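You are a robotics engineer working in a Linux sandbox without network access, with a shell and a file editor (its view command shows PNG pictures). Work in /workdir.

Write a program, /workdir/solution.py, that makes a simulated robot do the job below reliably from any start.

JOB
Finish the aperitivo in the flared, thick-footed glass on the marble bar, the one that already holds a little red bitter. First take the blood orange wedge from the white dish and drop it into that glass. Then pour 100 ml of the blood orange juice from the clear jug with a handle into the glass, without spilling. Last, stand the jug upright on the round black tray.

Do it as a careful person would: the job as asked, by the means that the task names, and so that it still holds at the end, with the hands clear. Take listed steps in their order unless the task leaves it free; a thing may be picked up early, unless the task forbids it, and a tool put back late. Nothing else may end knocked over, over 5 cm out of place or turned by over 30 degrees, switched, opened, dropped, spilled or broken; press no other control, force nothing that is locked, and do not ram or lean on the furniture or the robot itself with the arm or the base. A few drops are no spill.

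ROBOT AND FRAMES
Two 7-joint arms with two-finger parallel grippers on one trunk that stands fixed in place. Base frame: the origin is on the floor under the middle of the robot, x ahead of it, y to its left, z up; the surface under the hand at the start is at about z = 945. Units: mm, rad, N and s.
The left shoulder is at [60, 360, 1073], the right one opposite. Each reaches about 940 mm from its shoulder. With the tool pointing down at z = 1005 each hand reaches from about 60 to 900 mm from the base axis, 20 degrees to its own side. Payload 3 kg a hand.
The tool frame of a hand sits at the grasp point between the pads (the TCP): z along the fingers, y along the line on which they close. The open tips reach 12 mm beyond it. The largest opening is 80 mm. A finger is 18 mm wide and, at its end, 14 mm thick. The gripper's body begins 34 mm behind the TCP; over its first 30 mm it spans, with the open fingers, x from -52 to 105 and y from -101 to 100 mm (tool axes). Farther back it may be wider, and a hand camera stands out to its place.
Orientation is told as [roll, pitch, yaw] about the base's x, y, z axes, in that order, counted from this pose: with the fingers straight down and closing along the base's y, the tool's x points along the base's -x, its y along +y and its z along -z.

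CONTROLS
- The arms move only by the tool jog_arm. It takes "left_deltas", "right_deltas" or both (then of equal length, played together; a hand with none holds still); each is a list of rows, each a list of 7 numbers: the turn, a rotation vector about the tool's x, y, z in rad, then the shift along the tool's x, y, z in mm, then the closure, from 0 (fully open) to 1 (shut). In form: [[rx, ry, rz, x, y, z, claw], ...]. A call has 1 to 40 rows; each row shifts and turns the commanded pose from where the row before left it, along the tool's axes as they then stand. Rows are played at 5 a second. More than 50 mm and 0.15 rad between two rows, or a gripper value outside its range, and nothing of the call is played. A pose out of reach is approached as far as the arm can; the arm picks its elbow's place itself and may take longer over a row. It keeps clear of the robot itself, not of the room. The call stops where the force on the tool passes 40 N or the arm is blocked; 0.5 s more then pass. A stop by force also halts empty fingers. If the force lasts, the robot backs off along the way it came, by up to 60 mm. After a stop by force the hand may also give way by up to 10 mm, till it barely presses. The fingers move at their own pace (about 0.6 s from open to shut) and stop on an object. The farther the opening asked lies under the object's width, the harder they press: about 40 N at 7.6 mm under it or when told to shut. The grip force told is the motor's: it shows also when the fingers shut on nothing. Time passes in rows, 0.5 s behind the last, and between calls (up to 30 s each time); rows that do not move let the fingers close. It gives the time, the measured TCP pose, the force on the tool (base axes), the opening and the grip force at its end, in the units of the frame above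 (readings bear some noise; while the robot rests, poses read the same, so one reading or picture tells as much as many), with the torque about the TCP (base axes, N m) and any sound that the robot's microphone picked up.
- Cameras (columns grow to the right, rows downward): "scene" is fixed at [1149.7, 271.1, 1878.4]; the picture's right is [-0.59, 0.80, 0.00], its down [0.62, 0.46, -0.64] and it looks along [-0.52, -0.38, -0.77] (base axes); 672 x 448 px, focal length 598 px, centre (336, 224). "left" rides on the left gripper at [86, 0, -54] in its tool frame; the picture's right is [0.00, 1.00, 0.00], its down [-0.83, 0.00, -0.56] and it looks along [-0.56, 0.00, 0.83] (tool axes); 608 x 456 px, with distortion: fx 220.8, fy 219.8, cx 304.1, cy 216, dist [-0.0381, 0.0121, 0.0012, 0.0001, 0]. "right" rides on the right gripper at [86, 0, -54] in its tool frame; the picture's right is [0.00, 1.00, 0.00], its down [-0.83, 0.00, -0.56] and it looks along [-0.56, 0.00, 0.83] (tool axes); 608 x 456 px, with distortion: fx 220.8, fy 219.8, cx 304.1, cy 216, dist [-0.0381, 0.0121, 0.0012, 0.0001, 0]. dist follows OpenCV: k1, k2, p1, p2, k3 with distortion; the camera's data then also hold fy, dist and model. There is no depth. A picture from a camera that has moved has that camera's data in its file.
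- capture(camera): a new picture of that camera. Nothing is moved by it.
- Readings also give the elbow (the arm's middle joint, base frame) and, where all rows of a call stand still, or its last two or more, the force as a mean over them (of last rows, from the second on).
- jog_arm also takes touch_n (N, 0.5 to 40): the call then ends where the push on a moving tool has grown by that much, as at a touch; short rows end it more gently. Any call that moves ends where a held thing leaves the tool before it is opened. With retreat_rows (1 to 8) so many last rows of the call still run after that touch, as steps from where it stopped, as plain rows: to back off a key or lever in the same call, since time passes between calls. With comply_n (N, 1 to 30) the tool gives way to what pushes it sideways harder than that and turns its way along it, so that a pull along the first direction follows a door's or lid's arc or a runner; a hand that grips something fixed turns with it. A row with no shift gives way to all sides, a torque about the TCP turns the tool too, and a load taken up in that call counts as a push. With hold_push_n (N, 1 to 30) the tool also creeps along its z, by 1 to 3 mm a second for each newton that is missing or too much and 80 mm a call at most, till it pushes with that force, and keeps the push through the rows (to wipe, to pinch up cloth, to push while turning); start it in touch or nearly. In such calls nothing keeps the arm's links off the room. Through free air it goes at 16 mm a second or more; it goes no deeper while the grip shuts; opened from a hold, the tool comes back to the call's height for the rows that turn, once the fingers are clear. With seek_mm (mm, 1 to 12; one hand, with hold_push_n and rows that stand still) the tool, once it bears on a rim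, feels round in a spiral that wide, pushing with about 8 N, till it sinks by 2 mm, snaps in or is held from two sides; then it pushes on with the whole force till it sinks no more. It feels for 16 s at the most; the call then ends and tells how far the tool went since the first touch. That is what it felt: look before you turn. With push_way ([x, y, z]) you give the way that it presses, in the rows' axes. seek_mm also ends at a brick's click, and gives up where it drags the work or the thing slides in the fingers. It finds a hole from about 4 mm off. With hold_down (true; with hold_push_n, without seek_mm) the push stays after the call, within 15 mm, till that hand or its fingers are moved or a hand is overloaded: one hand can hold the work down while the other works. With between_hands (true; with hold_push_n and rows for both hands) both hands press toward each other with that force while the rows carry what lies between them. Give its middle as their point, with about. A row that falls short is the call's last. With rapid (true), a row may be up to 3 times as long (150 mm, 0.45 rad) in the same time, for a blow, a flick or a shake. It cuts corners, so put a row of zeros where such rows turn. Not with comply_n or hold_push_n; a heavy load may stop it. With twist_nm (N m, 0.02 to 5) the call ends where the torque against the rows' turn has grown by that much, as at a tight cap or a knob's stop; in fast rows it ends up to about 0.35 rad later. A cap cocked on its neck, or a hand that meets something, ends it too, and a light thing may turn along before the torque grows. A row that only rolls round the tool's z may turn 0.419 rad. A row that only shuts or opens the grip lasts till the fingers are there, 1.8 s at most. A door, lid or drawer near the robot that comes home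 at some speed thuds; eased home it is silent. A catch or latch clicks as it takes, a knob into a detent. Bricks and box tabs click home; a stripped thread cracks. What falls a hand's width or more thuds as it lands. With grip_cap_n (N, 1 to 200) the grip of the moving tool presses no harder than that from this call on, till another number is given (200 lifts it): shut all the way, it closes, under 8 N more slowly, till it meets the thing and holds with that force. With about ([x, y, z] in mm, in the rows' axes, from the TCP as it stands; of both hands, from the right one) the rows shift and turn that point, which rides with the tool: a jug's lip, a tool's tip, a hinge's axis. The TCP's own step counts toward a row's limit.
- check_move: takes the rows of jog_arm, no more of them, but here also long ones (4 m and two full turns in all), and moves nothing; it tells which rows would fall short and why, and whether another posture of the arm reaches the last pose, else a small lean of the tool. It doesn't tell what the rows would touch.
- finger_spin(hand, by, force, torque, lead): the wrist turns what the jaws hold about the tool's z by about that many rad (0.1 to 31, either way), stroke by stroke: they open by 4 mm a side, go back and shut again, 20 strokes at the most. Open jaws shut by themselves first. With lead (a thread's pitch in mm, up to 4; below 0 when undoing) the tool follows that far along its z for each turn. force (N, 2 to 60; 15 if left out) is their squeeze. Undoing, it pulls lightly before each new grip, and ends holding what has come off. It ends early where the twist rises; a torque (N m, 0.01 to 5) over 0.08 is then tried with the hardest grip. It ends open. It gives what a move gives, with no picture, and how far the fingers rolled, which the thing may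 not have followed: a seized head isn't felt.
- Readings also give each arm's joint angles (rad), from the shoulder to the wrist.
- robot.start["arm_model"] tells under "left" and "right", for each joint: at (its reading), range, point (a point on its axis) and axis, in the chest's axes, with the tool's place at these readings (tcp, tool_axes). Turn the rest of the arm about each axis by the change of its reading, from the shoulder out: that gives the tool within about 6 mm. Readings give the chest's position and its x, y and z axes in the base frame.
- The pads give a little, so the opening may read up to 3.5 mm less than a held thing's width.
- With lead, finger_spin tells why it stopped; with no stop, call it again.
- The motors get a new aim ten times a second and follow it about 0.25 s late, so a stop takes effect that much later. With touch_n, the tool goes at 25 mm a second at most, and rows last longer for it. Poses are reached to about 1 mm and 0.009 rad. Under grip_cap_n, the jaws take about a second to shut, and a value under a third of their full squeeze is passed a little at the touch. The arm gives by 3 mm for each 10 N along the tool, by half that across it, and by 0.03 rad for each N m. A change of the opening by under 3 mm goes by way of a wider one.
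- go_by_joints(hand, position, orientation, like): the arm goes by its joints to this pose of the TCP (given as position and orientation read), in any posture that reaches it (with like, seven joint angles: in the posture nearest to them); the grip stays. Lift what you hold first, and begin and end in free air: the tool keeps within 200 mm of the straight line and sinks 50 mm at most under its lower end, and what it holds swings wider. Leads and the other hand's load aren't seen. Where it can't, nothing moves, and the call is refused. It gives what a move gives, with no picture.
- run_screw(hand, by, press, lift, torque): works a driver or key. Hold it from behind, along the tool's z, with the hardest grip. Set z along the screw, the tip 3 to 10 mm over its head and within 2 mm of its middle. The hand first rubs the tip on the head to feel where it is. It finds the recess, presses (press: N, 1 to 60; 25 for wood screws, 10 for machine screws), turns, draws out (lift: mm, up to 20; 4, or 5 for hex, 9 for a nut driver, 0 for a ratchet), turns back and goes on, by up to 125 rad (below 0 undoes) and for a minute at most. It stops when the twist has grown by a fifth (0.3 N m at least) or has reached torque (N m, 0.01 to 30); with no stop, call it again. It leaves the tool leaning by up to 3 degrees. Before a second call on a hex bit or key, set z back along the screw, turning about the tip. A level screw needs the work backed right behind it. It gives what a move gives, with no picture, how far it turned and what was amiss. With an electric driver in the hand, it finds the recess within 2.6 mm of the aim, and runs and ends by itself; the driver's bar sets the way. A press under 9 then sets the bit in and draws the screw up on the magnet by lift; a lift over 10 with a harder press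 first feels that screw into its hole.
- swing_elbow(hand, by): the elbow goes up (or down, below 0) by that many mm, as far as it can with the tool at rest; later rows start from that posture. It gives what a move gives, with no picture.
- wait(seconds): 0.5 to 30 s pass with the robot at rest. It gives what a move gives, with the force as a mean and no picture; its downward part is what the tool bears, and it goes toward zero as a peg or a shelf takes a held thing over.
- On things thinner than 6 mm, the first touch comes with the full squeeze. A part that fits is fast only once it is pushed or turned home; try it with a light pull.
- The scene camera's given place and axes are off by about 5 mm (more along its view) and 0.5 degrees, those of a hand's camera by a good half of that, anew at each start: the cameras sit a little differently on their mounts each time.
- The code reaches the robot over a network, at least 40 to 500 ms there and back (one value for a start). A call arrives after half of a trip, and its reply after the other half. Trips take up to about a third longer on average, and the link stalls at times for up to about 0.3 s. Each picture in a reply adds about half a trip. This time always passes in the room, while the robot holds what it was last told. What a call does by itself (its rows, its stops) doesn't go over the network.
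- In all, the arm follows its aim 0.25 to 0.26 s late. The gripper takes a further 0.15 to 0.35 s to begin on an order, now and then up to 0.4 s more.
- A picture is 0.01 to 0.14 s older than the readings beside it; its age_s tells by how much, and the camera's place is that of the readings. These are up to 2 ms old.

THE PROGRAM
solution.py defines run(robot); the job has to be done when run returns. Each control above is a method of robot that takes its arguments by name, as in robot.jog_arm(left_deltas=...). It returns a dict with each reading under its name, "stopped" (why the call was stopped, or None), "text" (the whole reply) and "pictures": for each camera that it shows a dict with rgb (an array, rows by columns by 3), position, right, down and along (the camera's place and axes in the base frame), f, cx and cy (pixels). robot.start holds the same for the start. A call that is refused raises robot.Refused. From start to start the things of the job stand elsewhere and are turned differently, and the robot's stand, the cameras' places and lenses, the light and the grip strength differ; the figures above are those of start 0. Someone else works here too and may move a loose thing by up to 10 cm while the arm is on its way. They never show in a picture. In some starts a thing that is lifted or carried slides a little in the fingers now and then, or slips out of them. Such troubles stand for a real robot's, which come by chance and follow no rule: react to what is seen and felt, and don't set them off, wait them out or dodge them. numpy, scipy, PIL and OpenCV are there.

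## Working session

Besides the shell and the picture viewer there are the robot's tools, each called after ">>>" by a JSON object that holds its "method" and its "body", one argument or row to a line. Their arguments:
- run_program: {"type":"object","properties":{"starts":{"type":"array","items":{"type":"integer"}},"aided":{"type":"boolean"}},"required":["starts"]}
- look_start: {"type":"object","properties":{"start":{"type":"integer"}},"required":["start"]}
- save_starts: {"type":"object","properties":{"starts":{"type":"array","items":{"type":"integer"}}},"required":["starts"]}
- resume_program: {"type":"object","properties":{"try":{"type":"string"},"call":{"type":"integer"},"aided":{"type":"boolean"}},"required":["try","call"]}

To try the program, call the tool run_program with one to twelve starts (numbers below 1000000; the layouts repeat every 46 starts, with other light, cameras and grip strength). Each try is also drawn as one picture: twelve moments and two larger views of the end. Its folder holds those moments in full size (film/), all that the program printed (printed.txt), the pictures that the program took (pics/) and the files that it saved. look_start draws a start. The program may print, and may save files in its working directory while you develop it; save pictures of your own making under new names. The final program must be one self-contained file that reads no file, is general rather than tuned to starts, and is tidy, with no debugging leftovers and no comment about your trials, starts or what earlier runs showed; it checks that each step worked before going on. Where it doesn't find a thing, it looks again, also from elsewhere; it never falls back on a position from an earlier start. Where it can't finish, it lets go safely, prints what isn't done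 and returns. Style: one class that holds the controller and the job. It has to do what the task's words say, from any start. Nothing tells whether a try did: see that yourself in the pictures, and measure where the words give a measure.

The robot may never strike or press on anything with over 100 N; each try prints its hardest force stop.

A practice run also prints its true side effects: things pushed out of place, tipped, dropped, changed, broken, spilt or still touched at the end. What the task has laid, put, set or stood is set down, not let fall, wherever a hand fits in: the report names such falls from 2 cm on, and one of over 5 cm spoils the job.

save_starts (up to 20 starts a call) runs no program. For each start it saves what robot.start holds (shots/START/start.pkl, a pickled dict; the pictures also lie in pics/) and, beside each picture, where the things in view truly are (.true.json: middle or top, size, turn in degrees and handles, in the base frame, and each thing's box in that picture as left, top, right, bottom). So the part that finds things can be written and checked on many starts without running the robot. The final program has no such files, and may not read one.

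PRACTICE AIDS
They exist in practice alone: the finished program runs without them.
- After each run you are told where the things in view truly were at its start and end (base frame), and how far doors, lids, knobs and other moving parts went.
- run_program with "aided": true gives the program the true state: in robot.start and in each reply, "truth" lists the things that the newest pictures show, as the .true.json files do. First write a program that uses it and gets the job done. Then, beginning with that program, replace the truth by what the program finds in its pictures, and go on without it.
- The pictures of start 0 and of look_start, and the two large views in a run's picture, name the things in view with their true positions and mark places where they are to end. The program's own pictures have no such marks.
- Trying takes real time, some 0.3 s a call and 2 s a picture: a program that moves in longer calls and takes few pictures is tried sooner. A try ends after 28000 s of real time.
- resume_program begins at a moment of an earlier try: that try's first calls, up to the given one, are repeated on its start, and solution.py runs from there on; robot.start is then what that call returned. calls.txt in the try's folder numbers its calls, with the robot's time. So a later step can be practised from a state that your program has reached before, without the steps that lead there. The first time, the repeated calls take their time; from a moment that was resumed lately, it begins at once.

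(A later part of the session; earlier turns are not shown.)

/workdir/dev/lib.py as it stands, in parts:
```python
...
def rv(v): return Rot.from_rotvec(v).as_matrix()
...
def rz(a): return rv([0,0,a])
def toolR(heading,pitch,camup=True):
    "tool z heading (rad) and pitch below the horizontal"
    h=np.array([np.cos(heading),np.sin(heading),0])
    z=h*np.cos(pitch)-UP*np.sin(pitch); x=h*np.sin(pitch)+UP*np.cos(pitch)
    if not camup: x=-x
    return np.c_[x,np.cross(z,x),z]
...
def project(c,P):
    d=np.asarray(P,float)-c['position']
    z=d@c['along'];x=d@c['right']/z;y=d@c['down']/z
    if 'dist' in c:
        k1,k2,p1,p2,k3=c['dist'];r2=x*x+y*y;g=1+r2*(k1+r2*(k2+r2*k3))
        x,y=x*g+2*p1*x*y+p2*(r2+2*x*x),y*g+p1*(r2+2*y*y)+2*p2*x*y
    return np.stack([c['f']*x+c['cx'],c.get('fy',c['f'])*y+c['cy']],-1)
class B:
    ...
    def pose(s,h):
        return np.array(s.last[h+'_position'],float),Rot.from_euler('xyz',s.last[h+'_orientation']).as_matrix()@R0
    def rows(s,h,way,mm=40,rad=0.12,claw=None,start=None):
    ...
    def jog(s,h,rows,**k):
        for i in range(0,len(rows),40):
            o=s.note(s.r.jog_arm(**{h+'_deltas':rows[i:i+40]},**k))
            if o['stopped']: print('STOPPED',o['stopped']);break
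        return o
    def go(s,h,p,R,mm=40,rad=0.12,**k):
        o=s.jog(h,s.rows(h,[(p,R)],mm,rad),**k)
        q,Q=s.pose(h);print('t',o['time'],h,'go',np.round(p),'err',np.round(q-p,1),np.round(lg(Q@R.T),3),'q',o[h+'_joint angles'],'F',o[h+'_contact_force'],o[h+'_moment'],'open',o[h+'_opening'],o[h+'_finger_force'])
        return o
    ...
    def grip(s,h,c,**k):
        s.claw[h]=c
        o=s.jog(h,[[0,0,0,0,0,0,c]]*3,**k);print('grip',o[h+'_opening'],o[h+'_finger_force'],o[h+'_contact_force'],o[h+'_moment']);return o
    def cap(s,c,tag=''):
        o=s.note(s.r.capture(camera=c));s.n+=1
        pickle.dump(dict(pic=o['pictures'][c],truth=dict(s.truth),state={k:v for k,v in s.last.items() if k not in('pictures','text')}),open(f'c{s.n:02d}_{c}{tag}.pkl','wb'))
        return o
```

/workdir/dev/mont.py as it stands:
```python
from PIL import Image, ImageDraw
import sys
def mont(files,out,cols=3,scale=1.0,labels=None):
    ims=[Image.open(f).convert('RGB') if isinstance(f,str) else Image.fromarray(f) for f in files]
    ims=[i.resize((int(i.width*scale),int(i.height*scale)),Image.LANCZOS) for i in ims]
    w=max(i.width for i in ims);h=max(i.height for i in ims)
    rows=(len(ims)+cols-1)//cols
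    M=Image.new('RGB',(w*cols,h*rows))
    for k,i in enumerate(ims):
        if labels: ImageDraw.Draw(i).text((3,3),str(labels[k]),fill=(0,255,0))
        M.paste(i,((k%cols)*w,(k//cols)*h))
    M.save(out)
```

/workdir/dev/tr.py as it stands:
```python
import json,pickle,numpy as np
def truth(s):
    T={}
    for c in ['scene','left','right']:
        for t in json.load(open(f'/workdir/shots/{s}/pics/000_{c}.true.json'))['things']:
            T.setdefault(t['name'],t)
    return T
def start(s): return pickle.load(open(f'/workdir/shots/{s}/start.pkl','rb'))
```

```bash
cd /workdir; ls runs/004_start0 runs/004_start0/*/ | head -80; cut -c1-400 runs/004_start0/printed.txt | head -70; head -5 runs/004_start0/calls.txt | cut -c1-200
```

```text
runs/004_start0:
c01_left.pkl
c02_left.pkl
c03_left.pkl
c04_left.pkl
c05_left.pkl
c06_right.pkl
c07_right.pkl
c08_right.pkl
c09_right.pkl
c10_right.pkl
c11_right.pkl
c12_right.pkl
c13_scene.pkl
calls.txt
film
film.png
pics
printed.txt
solution.py

runs/004_start0/film/:
00_0s.png
01_6s.png
02_21s.png
03_27s.png
04_33s.png
05_54s.png
06_60s.png
07_73s.png
08_78s.png
09_85s.png
10_91s.png
11_91s.png

runs/004_start0/pics/:
000_left.json
000_left.png
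000_right.json
000_right.png
000_scene.json
000_scene.png
022_left.json
022_left.png
025_left.json
025_left.png
027_left.json
027_left.png
030_left.json
030_left.png
032_left.json
032_left.png
036_right.json
036_right.png
038_right.json
038_right.png
041_right.json
041_right.png
045_right.json
045_right.png
048_right.json
048_right.png
050_right.json
050_right.png
053_right.json
053_right.png
054_scene.json
054_scene.png
[{'name': 'blood orange wedge', 'centre': [688.0, 210.0, 966.0], 'size': [70.0, 33.0, 31.0], 'yaw': -90.0, 'tilt': 0, 'foot_top_z': [950.0, 981.0]}, {'name': 'rocks glass', 'centre': [888.0, 21.0, 1014.0], 'size': [89.0, 89.0, 115.0], 'yaw': -118.0, 'tilt': 0, 'foot_top_z': [957.0, 1072.0]}, {'name': 'juice jug', 'centre': [596.0, -103.0, 1020.0], 'size': [142.0, 94.0, 150.0], 'yaw': 6.0, 'tilt': 
t 1.4 left go [ 472.  264. 1357.] err [-0.5 -0.4  0.2] [-0.003  0.    -0.002] q [0.305, -0.325, -0.058, 1.67, -0.016, 1.792, 0.244] F [-0.5, 0.1, -0.4] [0.08, 0.01, -0.01] open 80.0 0.1
dict_keys(['stopped', 'text', 'time', 'left_position', 'left_orientation', 'left_contact_force', 'left_moment', 'left_opening', 'left_finger_force', 'left_joint angles', 'left_elbow', 'right_position', 'right_orientation', 'right_contact_force', 'right_moment', 'right_opening', 'right_finger_force', 'right_joint angles', 'right_elbow', "left joints allow a turn about the tool's z of", 'chest posit
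left_position: [471.1, 263.3, 1357.4]
left_orientation: [-0.003, 0.0, -0.002]
left_contact_force: [-0.5, 0.1, -0.4]
left_moment: [0.08, 0.01, -0.01]
left_opening: 80.0
left_finger_force: 0.1
left_joint angles: [0.305, -0.325, -0.058, 1.67, -0.016, 1.792, 0.244]
left_elbow: [40.0, 371.2, 1397.5]
right_position: [545.9, -235.9, 1360.4]
right_orientation: [0.0, 0.0, 0.0]
right_contact_force: [0.3, -0.7, -0.7]
right_moment: [0.03, -0.03, 0.01]
right_opening: 79.9
right_finger_force: 0.0
right_joint angles: [0.159, -0.068, 0.086, 1.391, 0.005, 1.817, 0.246]
right_elbow: [117.5, -343.9, 1394.7]
left joints allow a turn about the tool's z of: [4.014, -1.92]
chest position: [-0.3, -0.3, 1073.1]
chest axes: [[1.0, 0.0001, 0.0], [-0.0001, 1.0, 0.0003], [0.0, -0.0003, 1.0]] dict_keys([])
0.5 2.6 [-0.1, -0.1, -0.5] [0.1, 0.3, -0.3] [0.01, 0.01, -0.01] [-0.04, 0.01, 0.0]
1 4.2 [-0.7, 0.1, -0.8] [-0.7, -0.2, 0.0] [-0.01, 0.0, 0.0] [-0.01, -0.01, 0.02]
1 5.9 [-0.6, 0.0, 0.0] [0.5, -0.1, -0.1] [0.02, -0.02, -0.02] [0.01, 0.0, -0.02]
1 7.5 [0.8, -0.3, 0.6] [-0.6, -0.3, 0.0] [0.01, -0.02, -0.01] [0.02, 0.06, 0.02]
2 10.2 [-0.1, 0.0, -0.2] [-0.3, 0.9, -0.9] [0.02, 0.02, -0.01] [0.04, 0.01, 0.0]
2 12.8 [0.6, 0.5, 0.2] [-0.2, -0.5, -0.4] [-0.02, 0.02, -0.02] [-0.01, -0.01, -0.01]
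2 15.5 [0.1, 0.7, -0.2] [-0.3, 0.2, 0.7] [-0.02, -0.03, 0.0] [0.02, -0.03, 0.0]
5 21.2 [0.1, -0.8, -0.3] [-0.3, 0.1, -0.6] [0.0, 0.01, -0.01] [0.02, 0.0, 0.02]
5 26.8 [0.4, 0.0, 0.2] [-0.1, 0.5, -0.2] [-0.02, 0.0, 0.03] [0.01, 0.04, 0.04]
5 32.5 [0.2, 0.1, -0.1] [0.3, 0.4, 0.1] [0.02, 0.01, -0.02] [-0.02, 0.01, 0.01]
10 43.1 [0.0, 0.1, -0.1] [0.3, -0.6, -0.3] [-0.01, -0.02, 0.0] [-0.02, 0.0, 0.04]
10 53.8 [0.4, 0.9, 0.2] [-0.1, -0.1, 0.2] [0.04, -0.04, 0.0] [-0.01, -0.01, -0.01]
time: 53.8
left_position: [471.3, 263.4, 1357.2]
left_orientation: [0.0, 0.0, 0.0]
left_contact_force: [0.4, 0.9, 0.2]
left_mean force: [0.03, -0.08, 0.0]
left_moment: [0.04, -0.04, 0.0]
left_opening: 80.0
left_finger_force: 0.1
left_joint angles: [0.305, -0.323, -0.056, 1.67, -0.017, 1.794, 0.248]
left_elbow: [40.0, 371.2, 1397.5]
right_position: [545.9, -235.6, 1360.4]
right_orientation: [0.0, 0.0, 0.0]
right_contact_force: [-0.1, -0.1, 0.2]
right_mean force: [0.01, -0.01, 0.06]
right_moment: [-0.01, -0.01, -0.01]
right_opening: 79.9
right_finger_force: 0.1
right_joint angles: [0.159, -0.068, 0.086, 1.393, 0.005, 1.817, 0.246]
right_elbow: [117.5, -343.9, 1394.7]
chest position: [-0.3, -0.0, 1073.1]
chest axes: [[1.0, 0.0, 0.0], [0.0, 1.0, 0.0], [0.0, 0.0, 1.0]]
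t 57.3 left go [ 774.  210. 1146.] err [1.  2.5 0.8] [0.    0.001 0.   ] q [0.241, 0.653, -0.068, 0.925, 0.042, 1.564, 0.187] F [0.7, 0.7, 0.0] [0.02, -0.01, 0.02] open 80.0 0.0
t 59.5 left go [ 744.  210. 1036.] err [ 0.2  0.2 -2. ] [0.    0.001 0.   ] q [0.265, 0.51, -0.063, 1.449, 0.033, 1.185, 0.197] F [0.1, 0.2, -0.2] [-0.01, -0.03, 0.01] open 80.0 0.0
t 61.8 left go [ 644.  210. 1036.] err [ 1.3 -2.  -1.2] [0.    0.001 0.   ] q [0.302, 0.202, -0.051, 1.902, 0.012, 1.037, 0.246] F [-0.4, -0.3, -0.4] [-0.01, -0.02, 0.04] open 80.0 0.1
dict_keys(['stopped', 'text', 'taken', 'truth', 'pictures']) taken
t 66.2 left go [ 688.  196. 1036.] err [-1.7  1.4  2.1] [ 0.003 -0.005  0.004] q [0.428, 0.328, -0.195, 1.721, 0.066, 1.094, 1.787] F [0.1, 0.5, -0.6] [-0.01, 0.0, -0.02] open 80.0 0.0
t 69.4 left go [ 688.  224. 1036.] err [ -1.6 -19.2   1.2] [ 1.000e-03  6.000e-03 -2.211e+00] q [1.183, 1.597, -1.967, 1.618, 1.573, 1.967, 2.07] F [-0.4, 0.6, 0.7] [-0.05, -0.03, 0.0] open 80.0 0.0
t 70.5 left go [ 600  350 1300] err [  86.6 -145.2 -262.5] [ 2.000e-03  8.000e-03 -2.213e+00] q [1.183, 1.597, -1.967, 1.618, 1.573, 1.967, 2.07] F [0.9, 0.1, 0.2] [0.01, -0.03, 0.02] open 80.0 0.0
t 72.5 right go [ 702. -103. 1246.] err [-0.7  1.5 -0.7] [0.    0.001 0.   ] q [0.309, 0.607, 0.148, 0.742, -0.087, 1.796, 0.412] F [-0.1, -0.1, -0.2] [0.0, 0.0, -0.02] open 79.9 0.1
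t 74.4 right go [ 582. -103. 1176.] err [-0.3 -1.3  1.4] [ 0.    -0.001  0.   ] q [0.281, 0.058, 0.18, 1.724, -0.01, 1.36, 0.463] F [0.0, 0.4, 0.2] [0.01, 0.0, 0.02] open 79.9 0.0
t 78.1 right go [ 596. -167. 1136.] err [ 1.1 -0.2 -2.3] [-0.001 -0.     0.004] q [0.192, 0.033, 0.155, 1.866, -0.005, 1.243, -1.227] F [0.3, 0.1, 0.0] [-0.01, -0.01, -0.03] open 79.9 0.1
t 81.8 right go [ 500 -200 1250] err [0.  0.5 0.5] [ 0.005  0.001 -0.005] q [0.106, -0.288, 0.204, 1.916, 0.063, 1.506, 0.304] F [-0.7, -0.2, -0.8] [0.0, 0.01, -0.01] open 79.9 0.1
t 84.7 right go [ 596.  -39. 1136.] err [-24.  -38.9  26.7] [-0.003  0.003  0.383] q [0.129, 0.077, 0.389, 1.742, -0.033, 1.333, 1.714] F [0.4, 0.1, -0.7] [-0.04, 0.02, 0.02] open 79.9 0.1
dict_keys(['stopped', 'text', 'right hand would fall short', 'truth', 'pictures']) right hand would fall short: row 1 (row 1: joint 7 at its end (1 is at the shoulder); short by 31.0 mm and 0.698 rad; another posture of the arm reaches the last pose)
t 88.5 right go [ 600 -100 1250] err [ -8.4   7.2 -28.6] [-0.332  0.228  0.559] q [-1.175, -1.258, 1.105, 2.142, 1.541, 1.141, 2.073] F [0.3, 1.1, 0.3] [-0.01, -0.01, -0.02] open 79.9 0.0
t 89.6 right go [ 800    0 1200] err [-207.4  -91.8   22.1] [-0.334  0.227  0.559] q [-1.176, -1.253, 1.108, 2.135, 1.539, 1.138, 2.075] F [-0.3, 0.6, -0.2] [0.0, 0.0, -0.01] open 79.9 0.1
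1 1.4 s jog_arm
2 2.6 s wait
3 4.2 s wait
4 5.9 s wait
5 7.5 s wait
```

```bash
cd /workdir/dev; python3 -c "
from mont import *
import glob
f=sorted(glob.glob('../runs/004_start0/pics/0[2-9]*.png'))
f=[f[i] for i in (0,1,2,3,5,6,7,8,12)]
mont(f,'a.png',3,1,[x[-13:] for x in f])"
```

```text
(no output)
```

View /workdir/dev/a.png

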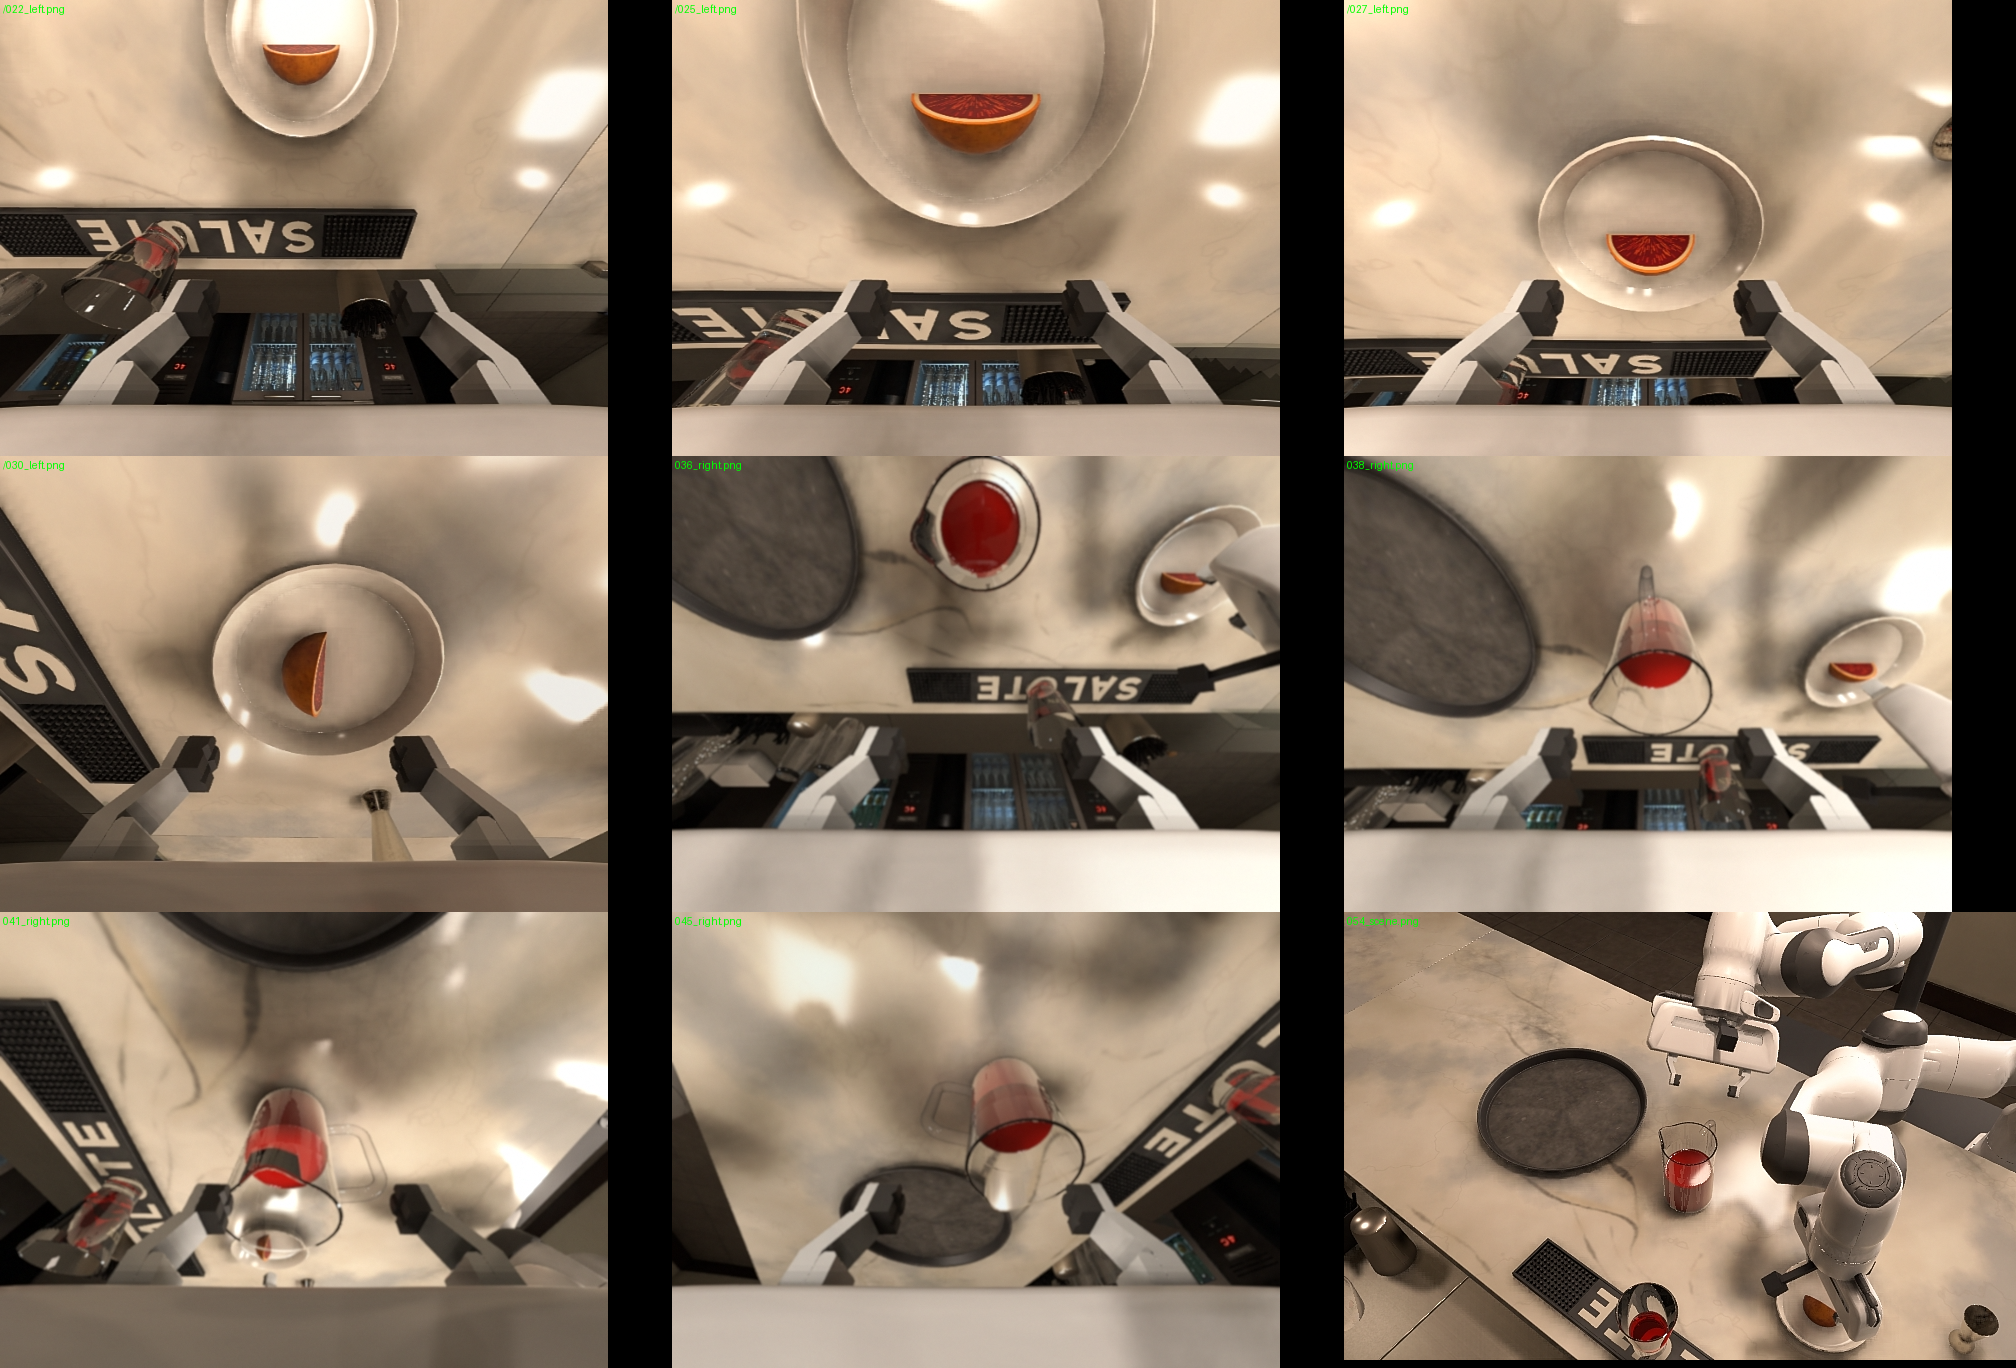

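```bash
cd /workdir/dev; cat > geo1.py <<'E'
from lib import *
from tr import *
from mont import mont
def circ(r,z,n=48): a=np.linspace(0,2*np.pi,n);return np.c_[r*np.cos(a),r*np.sin(a),np.full(n,z)]
def over(c,curves,half=None,sc=6,size=600):
    uv=np.vstack([project(c,k) for k in curves]);lo=uv.min(0)-6;hi=uv.max(0)+6;m=(lo+hi)/2;sc=size/(hi-lo).max()
    A=np.array([[sc,0,size/2-sc*m[0]],[0,sc,size/2-sc*m[1]]])
    im=cv2.warpAffine(c['rgb'],A,(size,size),flags=cv2.INTER_CUBIC)
    for k in curves:
        for p in project(c,k)*sc+A[:,2]:
            if np.isfinite(p).all() and abs(p).max()<5000: cv2.circle(im,(int(round(p[0])),int(round(p[1]))),1,(0,255,0),-1)
    return im
def seg(*P,n=8): return np.vstack([np.linspace(a,b,n) for a,b in zip(P[:-1],P[1:])])
def jug(t,off=24):
    R=rz(np.radians(t['yaw']));c=np.array([*t['centre'][:2],945])+R@[off,0,0]
    cs=[circ(44,150),circ(44,0),circ(42,85),seg([-44,0,122],[-86.5,0,122],[-86.5,0,42],[-44,0,42]),np.array([[0,-56,150]])]
    return [k@R.T+c for k in cs]
if __name__=='__main__':
    ims=[]
    for f in ['c06_right','c07_right','c08_right','c09_right']:
        d=pickle.load(open(f'../runs/004_start0/{f}.pkl','rb'));ims.append(over(d['pic'],jug(d['truth']['juice jug'])))
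    for s,c in [(5,'scene'),(1,'left')]:
        ims.append(over(start(s)['pictures'][c],jug(truth(s)['juice jug'])))
    mont(ims,'a.png',3)
E
python3 geo1.py
```

```text
(no output)
```

View /workdir/dev/a.png

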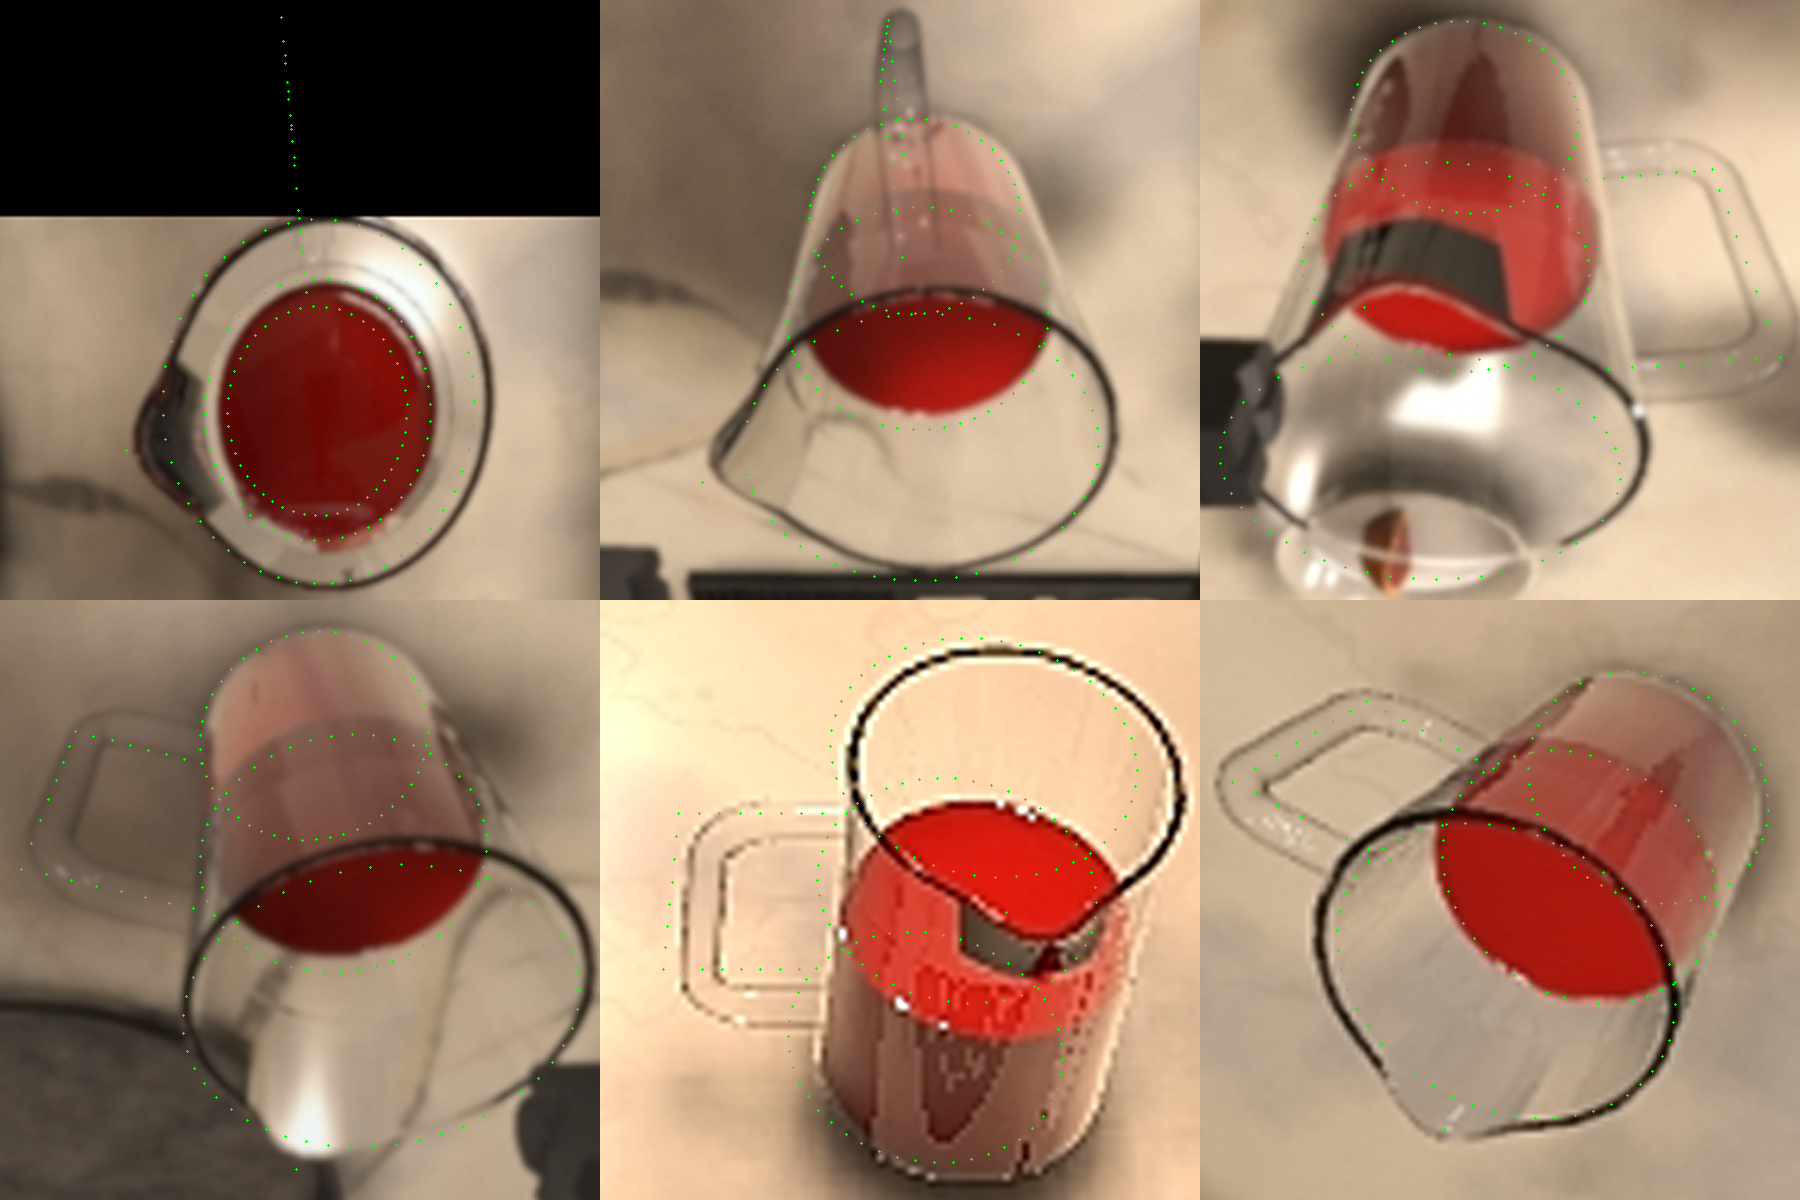

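```bash
cd /workdir/dev; cat >> lib.py <<'E'
def jugframe(t):
    R=rz(np.radians(t['yaw']));return np.array([*t['centre'][:2],t['foot_top_z'][0]])+R@[24.5,0,0],R
def rollto(b,h,p,R,sign):
    "go with the roll the stated way round"
    q,Q=b.pose(h);M=Q@rz(sign*1.5)
    return b.jog(h,b.rows(h,[(q,M),(p,R)]))
E
cat > e2.py <<'E'
def run(robot):
    b=B(robot)
    p,R=b.pose('left');b.go('left',[450,400,1350],R)
    h='right';first=True
    def tj(tag):
        b.cap('scene',tag);t=b.truth['juice jug'];print('   JUG',tag,t['centre'],t['yaw'],t['tilt'],t.get('handles'),{k:v for k,v in t.items() if k not in('name','centre','yaw','tilt','handles','size','box')})
    for (r,z,pt) in [(86,82,15),(84,116,35),(66,122,45),(86,100,35)]:
        print('==== grasp',r,z,pt)
        t=b.truth['juice jug'];c,J=jugframe(t);hd=np.radians(t['yaw'])
        R=toolR(hd,np.radians(pt));g=c+J@[-r,0,z];pre=g-R[:,2]*60
        if first: rollto(b,h,pre+[0,0,80],R,-1);first=False
        b.go(h,pre,R);b.cap(h,'pre');b.go(h,g,R,mm=15,touch_n=8);b.grip(h,1);b.cap(h,'held')
        b.go(h,g+[0,0,30],R,mm=8)
        o=robot.wait(seconds=5);print('mean',o[h+'_mean force'],o[h+'_moment'])
        tj('lift');b.cap(h,'lift')
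        if b.truth['juice jug']['tilt']<8:
            b.go(h,g+[0,0,70],R,mm=8)
            b.go(h,g+[0,0,70],rv(J[:,0]*0.7)@R,rad=0.06);tj('roll');b.cap(h,'roll')
            b.go(h,g+[0,0,70],R,rad=0.06);tj('back')
        b.go(h,g+[0,0,12],R,mm=8);b.go(h,g,R,mm=3);b.grip(h,0);b.go(h,pre,R,mm=15);tj('down')
E
cat lib.py e2.py > ../solution.py
```

```text
(no output)
```

>>> {"method": "run_program", "body": {
  "starts": [0],
  "aided": true
}}

```text
start 0: the program ran to its end; ended at 100 s after 58 calls; force stops 1, the hardest at 46 N; side effects: none; picture: runs/005_start0/film.png
truly, at the start (base frame, mm): blood orange wedge middle [688.0, 210.0, 966.0], turned -90.0 degrees; rocks glass middle [888.0, 21.0, 1014.0], turned -118.0 degrees; juice jug middle [596.0, -103.0, 1020.0], turned 6.0 degrees; round tray middle [603.0, -436.0, 957.0], turned 163.0 degrees
truly, at the end (base frame, mm): blood orange wedge middle [688.0, 210.0, 966.0], turned -90.0 degrees; rocks glass middle [888.0, 21.0, 1014.0], turned -118.0 degrees; juice jug middle [536.0, -82.0, 1020.0], turned -26.0 degrees; round tray middle [603.0, -436.0, 957.0], turned 163.0 degrees; garnish dish middle [671.0, 210.0, 957.0], turned -90.0 degrees; jigger middle [591.0, 410.0, 986.0], turned -90.0 degrees
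.16] [-0.05, 0.16, 0.01]
   JUG lift [571.0, -105.0, 1038.0] 6.0 22 [[516.0, -111.0, 1068.0]] {'foot_top_z': [942.0, 1134.0]}
t 70.0 right go [ 554. -107. 1079.] err [-3.1  2.2 16.6] [ 0.007 -0.025  0.002] q [0.14, -0.208, 0.271, 2.457, -1.042, 0.201, -1.855] F [-7.6, -0.8, 22.9] [-0.06, -0.29, -0.04] open 12.3 39.7
STOPPED stopped in row 4 (right hand): the force on the tool passed its limit at 46 N (the readings are from after the stop); the commanded pose is now the measured one
t 71.4 right go [ 554. -107. 1067.] err [-2.8  2.7 29. ] [ 0.007 -0.024  0.004] q [0.147, -0.209, 0.267, 2.459, -1.03, 0.202, -1.868] F [-1.5, 0.1, -1.1] [-0.02, -0.12, -0.06] open 12.4 39.5
grip 80.0 0.9 [-1.5, 0.9, 1.6] [0.0, -0.01, 0.03]
t 75.7 right go [ 512. -112. 1109.] err [ 1.1 -0.9 -2.3] [ 0.005 -0.003 -0.   ] q [0.243, -0.351, 0.211, 2.576, -0.866, 0.241, -1.993] F [0.6, 0.0, -0.3] [-0.02, 0.0, 0.01] open 79.7 0.1
   JUG down [537.0, -78.0, 1020.0] -23.0 0 [[480.0, -54.0, 1027.0]] {'foot_top_z': [945.0, 1095.0]}
==== grasp 86 100 35
t 77.6 right go [ 435.  -35. 1079.] err [ 0.1 -0.1  1. ] [-0.001 -0.002 -0.003] q [0.154, -0.283, 0.77, 2.435, -0.99, 0.92, -1.173] F [0.0, -0.4, 0.9] [0.04, 0.04, 0.02] open 79.7 0.1
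t 80.9 right go [ 480.  -54. 1045.] err [-1.2  1.  -1.1] [-0.001  0.     0.   ] q [0.07, -0.143, 0.757, 2.416, -1.183, 0.873, -1.07] F [0.4, 0.0, 0.0] [0.03, -0.01, 0.01] open 79.7 0.0
grip 12.1 39.6 [0.2, -0.6, -0.1] [-0.02, -0.06, 0.0]
t 84.8 right go [ 480.  -54. 1075.] err [0.1 0.2 0. ] [-0.    -0.     0.002] q [0.087, -0.213, 0.728, 2.403, -1.1, 0.862, -1.169] F [1.5, 0.3, -6.2] [0.13, 0.23, 0.05] open 11.7 40.2
mean [0.35, 0.08, -5.2] [0.06, 0.16, 0.02]
   JUG lift [530.0, -77.0, 1034.0] -25.0 16 [[477.0, -52.0, 1058.0]] {'foot_top_z': [942.0, 1126.0]}
t 92.3 right go [ 480.  -54. 1057.] err [-2.4  2.6  5.7] [-0.01  -0.026  0.003] q [0.08, -0.183, 0.752, 2.41, -1.164, 0.883, -1.098] F [-4.7, 3.1, 4.7] [-0.17, -0.34, 0.01] open 12.0 40.5
t 94.4 right go [ 480.  -54. 1045.] err [-0.9 -0.7 -0.8] [ 0.     0.003 -0.002] q [0.073, -0.147, 0.749, 2.417, -1.178, 0.871, -1.075] F [-4.1, 2.0, 4.0] [-0.04, -0.41, -0.04] open 12.1 39.7
grip 80.1 0.0 [0.0, -0.6, 1.0] [0.01, 0.02, 0.02]
t 99.3 right go [ 435.  -35. 1079.] err [ 3.9 -1.6 -3.6] [ 0.006  0.028 -0.004] q [0.159, -0.269, 0.75, 2.431, -0.976, 0.906, -1.194] F [0.1, -0.7, 0.0] [0.04, 0.01, 0.03] open 80.1 0.1
   JUG down [536.0, -82.0, 1020.0] -26.0 0 [[480.0, -54.0, 1027.0]] {'foot_top_z': [945.0, 1095.0]}
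```

```bash
cd /workdir; cut -c1-260 runs/005_start0/printed.txt | head -32; cd dev; python3 -c "
from mont import *
import glob
f=sorted(glob.glob('../runs/005_start0/pics/0[0-9]*.png'))[3:]
print(len(f))
f=[f[i] for i in (0,1,2,3,6,7,8,12,13)]
mont(f,'a.png',3,.9,[x[-13:] for x in f])"
```

```text
t 2.2 left go [ 450  400 1350] err [-0.3  0.6 -1.5] [-0.003  0.    -0.002] q [0.222, -0.44, -0.227, 1.784, -0.094, 1.787, -0.005] F [-0.4, 0.4, -0.4] [0.06, 0.02, -0.01] open 80.0 0.1
==== grasp 86 82 15
t 10.1 right go [ 477. -115. 1043.] err [-0.9 -0.6 -0. ] [-0.002 -0.     0.   ] q [0.126, -0.342, 0.511, 2.69, -2.316, 0.607, -0.412] F [0.2, -0.6, 0.3] [-0.01, -0.03, -0.02] open 79.9 0.1
t 13.5 right go [ 535. -109. 1027.] err [ 1.4 -1.2 -0.4] [-0.003  0.005  0.   ] q [0.079, -0.124, 0.485, 2.541, -2.421, 0.674, -0.414] F [-0.2, 0.3, -0.6] [-0.01, 0.0, 0.0] open 79.9 0.1
grip 11.9 40.3 [0.3, -1.6, -0.2] [-0.09, 0.04, -0.08]
t 17.2 right go [ 535. -109. 1057.] err [ 0.3  0.8 -0.2] [-0.     0.002 -0.   ] q [0.079, -0.195, 0.473, 2.524, -2.377, 0.592, -0.457] F [1.1, -0.2, -6.1] [-0.03, 0.3, -0.01] open 11.8 39.6
mean [0.43, 0.05, -5.8] [-0.02, 0.26, -0.02]
   JUG lift [592.0, -103.0, 1034.0] 6.0 15 [[534.0, -109.0, 1057.0]] {'foot_top_z': [943.0, 1125.0]}
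t 24.6 right go [ 535. -109. 1039.] err [-2.   0.4  4.2] [ 0.001 -0.025  0.   ] q [0.087, -0.168, 0.483, 2.548, -2.409, 0.667, -0.417] F [-4.9, -0.2, 3.5] [0.02, -0.25, -0.04] open 11.9 40.2
t 26.4 right go [ 535. -109. 1027.] err [-0.   0.1 -0.1] [-0.     0.005  0.004] q [0.086, -0.126, 0.482, 2.543, -2.423, 0.672, -0.41] F [-5.4, 0.0, 4.2] [-0.04, -0.3, 0.01] open 11.9 40.1
grip 80.0 0.1 [-0.2, -0.3, -1.0] [0.04, 0.02, 0.03]
t 31.0 right go [ 477. -115. 1043.] err [ 1.1  0.3 -2.6] [ 0.003  0.018 -0.004] q [0.133, -0.33, 0.499, 2.681, -2.306, 0.6, -0.421] F [-0.1, -0.7, -0.3] [0.04, 0.02, 0.02] open 80.0 0.1
   JUG down [594.0, -103.0, 1020.0] 6.0 0 [[532.0, -110.0, 1027.0]] {'foot_top_z': [945.0, 1095.0]}
==== grasp 84 116 35
t 32.6 right go [ 486. -114. 1095.] err [ 0.5 -0.1 -0.6] [-0.005  0.004 -0.005] q [-0.017, -0.435, 0.443, 2.615, -1.447, 0.129, -1.382] F [-0.1, 0.8, -0.2] [-0.01, -0.03, 0.04] open 80.0 0.0
t 35.9 right go [ 535. -109. 1061.] err [-0.6  0.3  0.4] [ 0.003 -0.007  0.003] q [-0.07, -0.199, 0.483, 2.442, -1.845, 0.195, -1.04] F [0.0, -0.5, 0.2] [-0.01, -0.01, -0.02] open 80.0 0.1
grip 11.9 40.0 [-0.5, -1.0, 0.6] [-0.01, 0.02, 0.03]
t 40.2 right go [ 535. -109. 1091.] err [ 0.9 -0.9  0.2] [-0.     0.014  0.006] q [-0.079, -0.26, 0.463, 2.463, -1.566, 0.141, -1.326] F [0.8, -0.6, -6.3] [-0.06, 0.22, 0.0] open 11.5 40.1
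mean [0.65, 0.14, -5.04] [0.04, 0.14, 0.0]
   JUG lift [582.0, -105.0, 1035.0] 6.0 17 [[524.0, -111.0, 1060.0]] {'foot_top_z': [943.0, 1127.0]}
t 47.6 right go [ 535. -109. 1073.] err [-1.8  0.5  4. ] [ 0.001 -0.025 -0.005] q [-0.073, -0.237, 0.485, 2.449, -1.782, 0.188, -1.094] F [-4.9, -0.5, 4.4] [-0.1, -0.07, -0.05] open 11.9 39.7
t 49.5 right go [ 535. -109. 1061.] err [0.2 0.2 0.4] [-0.     0.004 -0.004] q [-0.075, -0.197, 0.487, 2.443, -1.798, 0.195, -1.086] F [-4.2, -0.1, 4.4] [0.0, -0.14, 0.05] open 11.9 39.5
grip 79.5 0.0 [0.4, 1.4, -0.6] [0.02, -0.04, -0.01]
t 54.2 right go [ 486. -114. 1095.] err [ 1.6  0.3 -3.7] [-0.004  0.012 -0.   ] q [-0.023, -0.422, 0.447, 2.609, -1.454, 0.124, -1.379] F [0.6, 0.4, -0.1] [0.01, 0.01, 0.03] open 79.5 0.1
   JUG down [595.0, -103.0, 1020.0] 6.0 0 [[533.0, -110.0, 1027.0]] {'foot_top_z': [945.0, 1095.0]}
==== grasp 66 122 45
t 55.5 right go [ 512. -112. 1109.] err [-0.3 -0.2 -1.1] [ 0.003 -0.001  0.003] q [0.258, -0.353, 0.201, 2.574, -0.859, 0.25, -2.004] F [0.3, 0.8, 0.2] [-0.01, 0.05, -0.05] open 79.5 0.0
t 58.8 right go [ 554. -107. 1067.] err [0.2 0.1 1.3] [ 0.002 -0.005 -0.001] q [0.106, -0.152, 0.29, 2.447, -1.162, 0.187, -1.749] F [-0.4, 0.1, 1.3] [0.03, -0.01, 0.03] open 79.5 0.1
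grip 12.3 40.2 [-0.3, -1.0, -0.2] [0.01, -0.07, 0.04]
t 62.5 right go [ 554. -107. 1097.] err [-1.1  0.2 -1.1] [-0.001 -0.005 -0.002] q [0.166, -0.209, 0.251, 2.459, -0.965, 0.22, -1.934] F [0.7, -0.2, -8.0] [-0.03, 0.21, 0.03] open 12.3 39.5
mean [0.22, -0.2, -7.16] [-0.05, 0.16, 0.01]
   JUG lift [571.0, -105.0, 1038.0] 6.0 22 [[516.0, -111.0, 1068.0]] {'foot_top_z': [942.0, 1134.0]}
20
```

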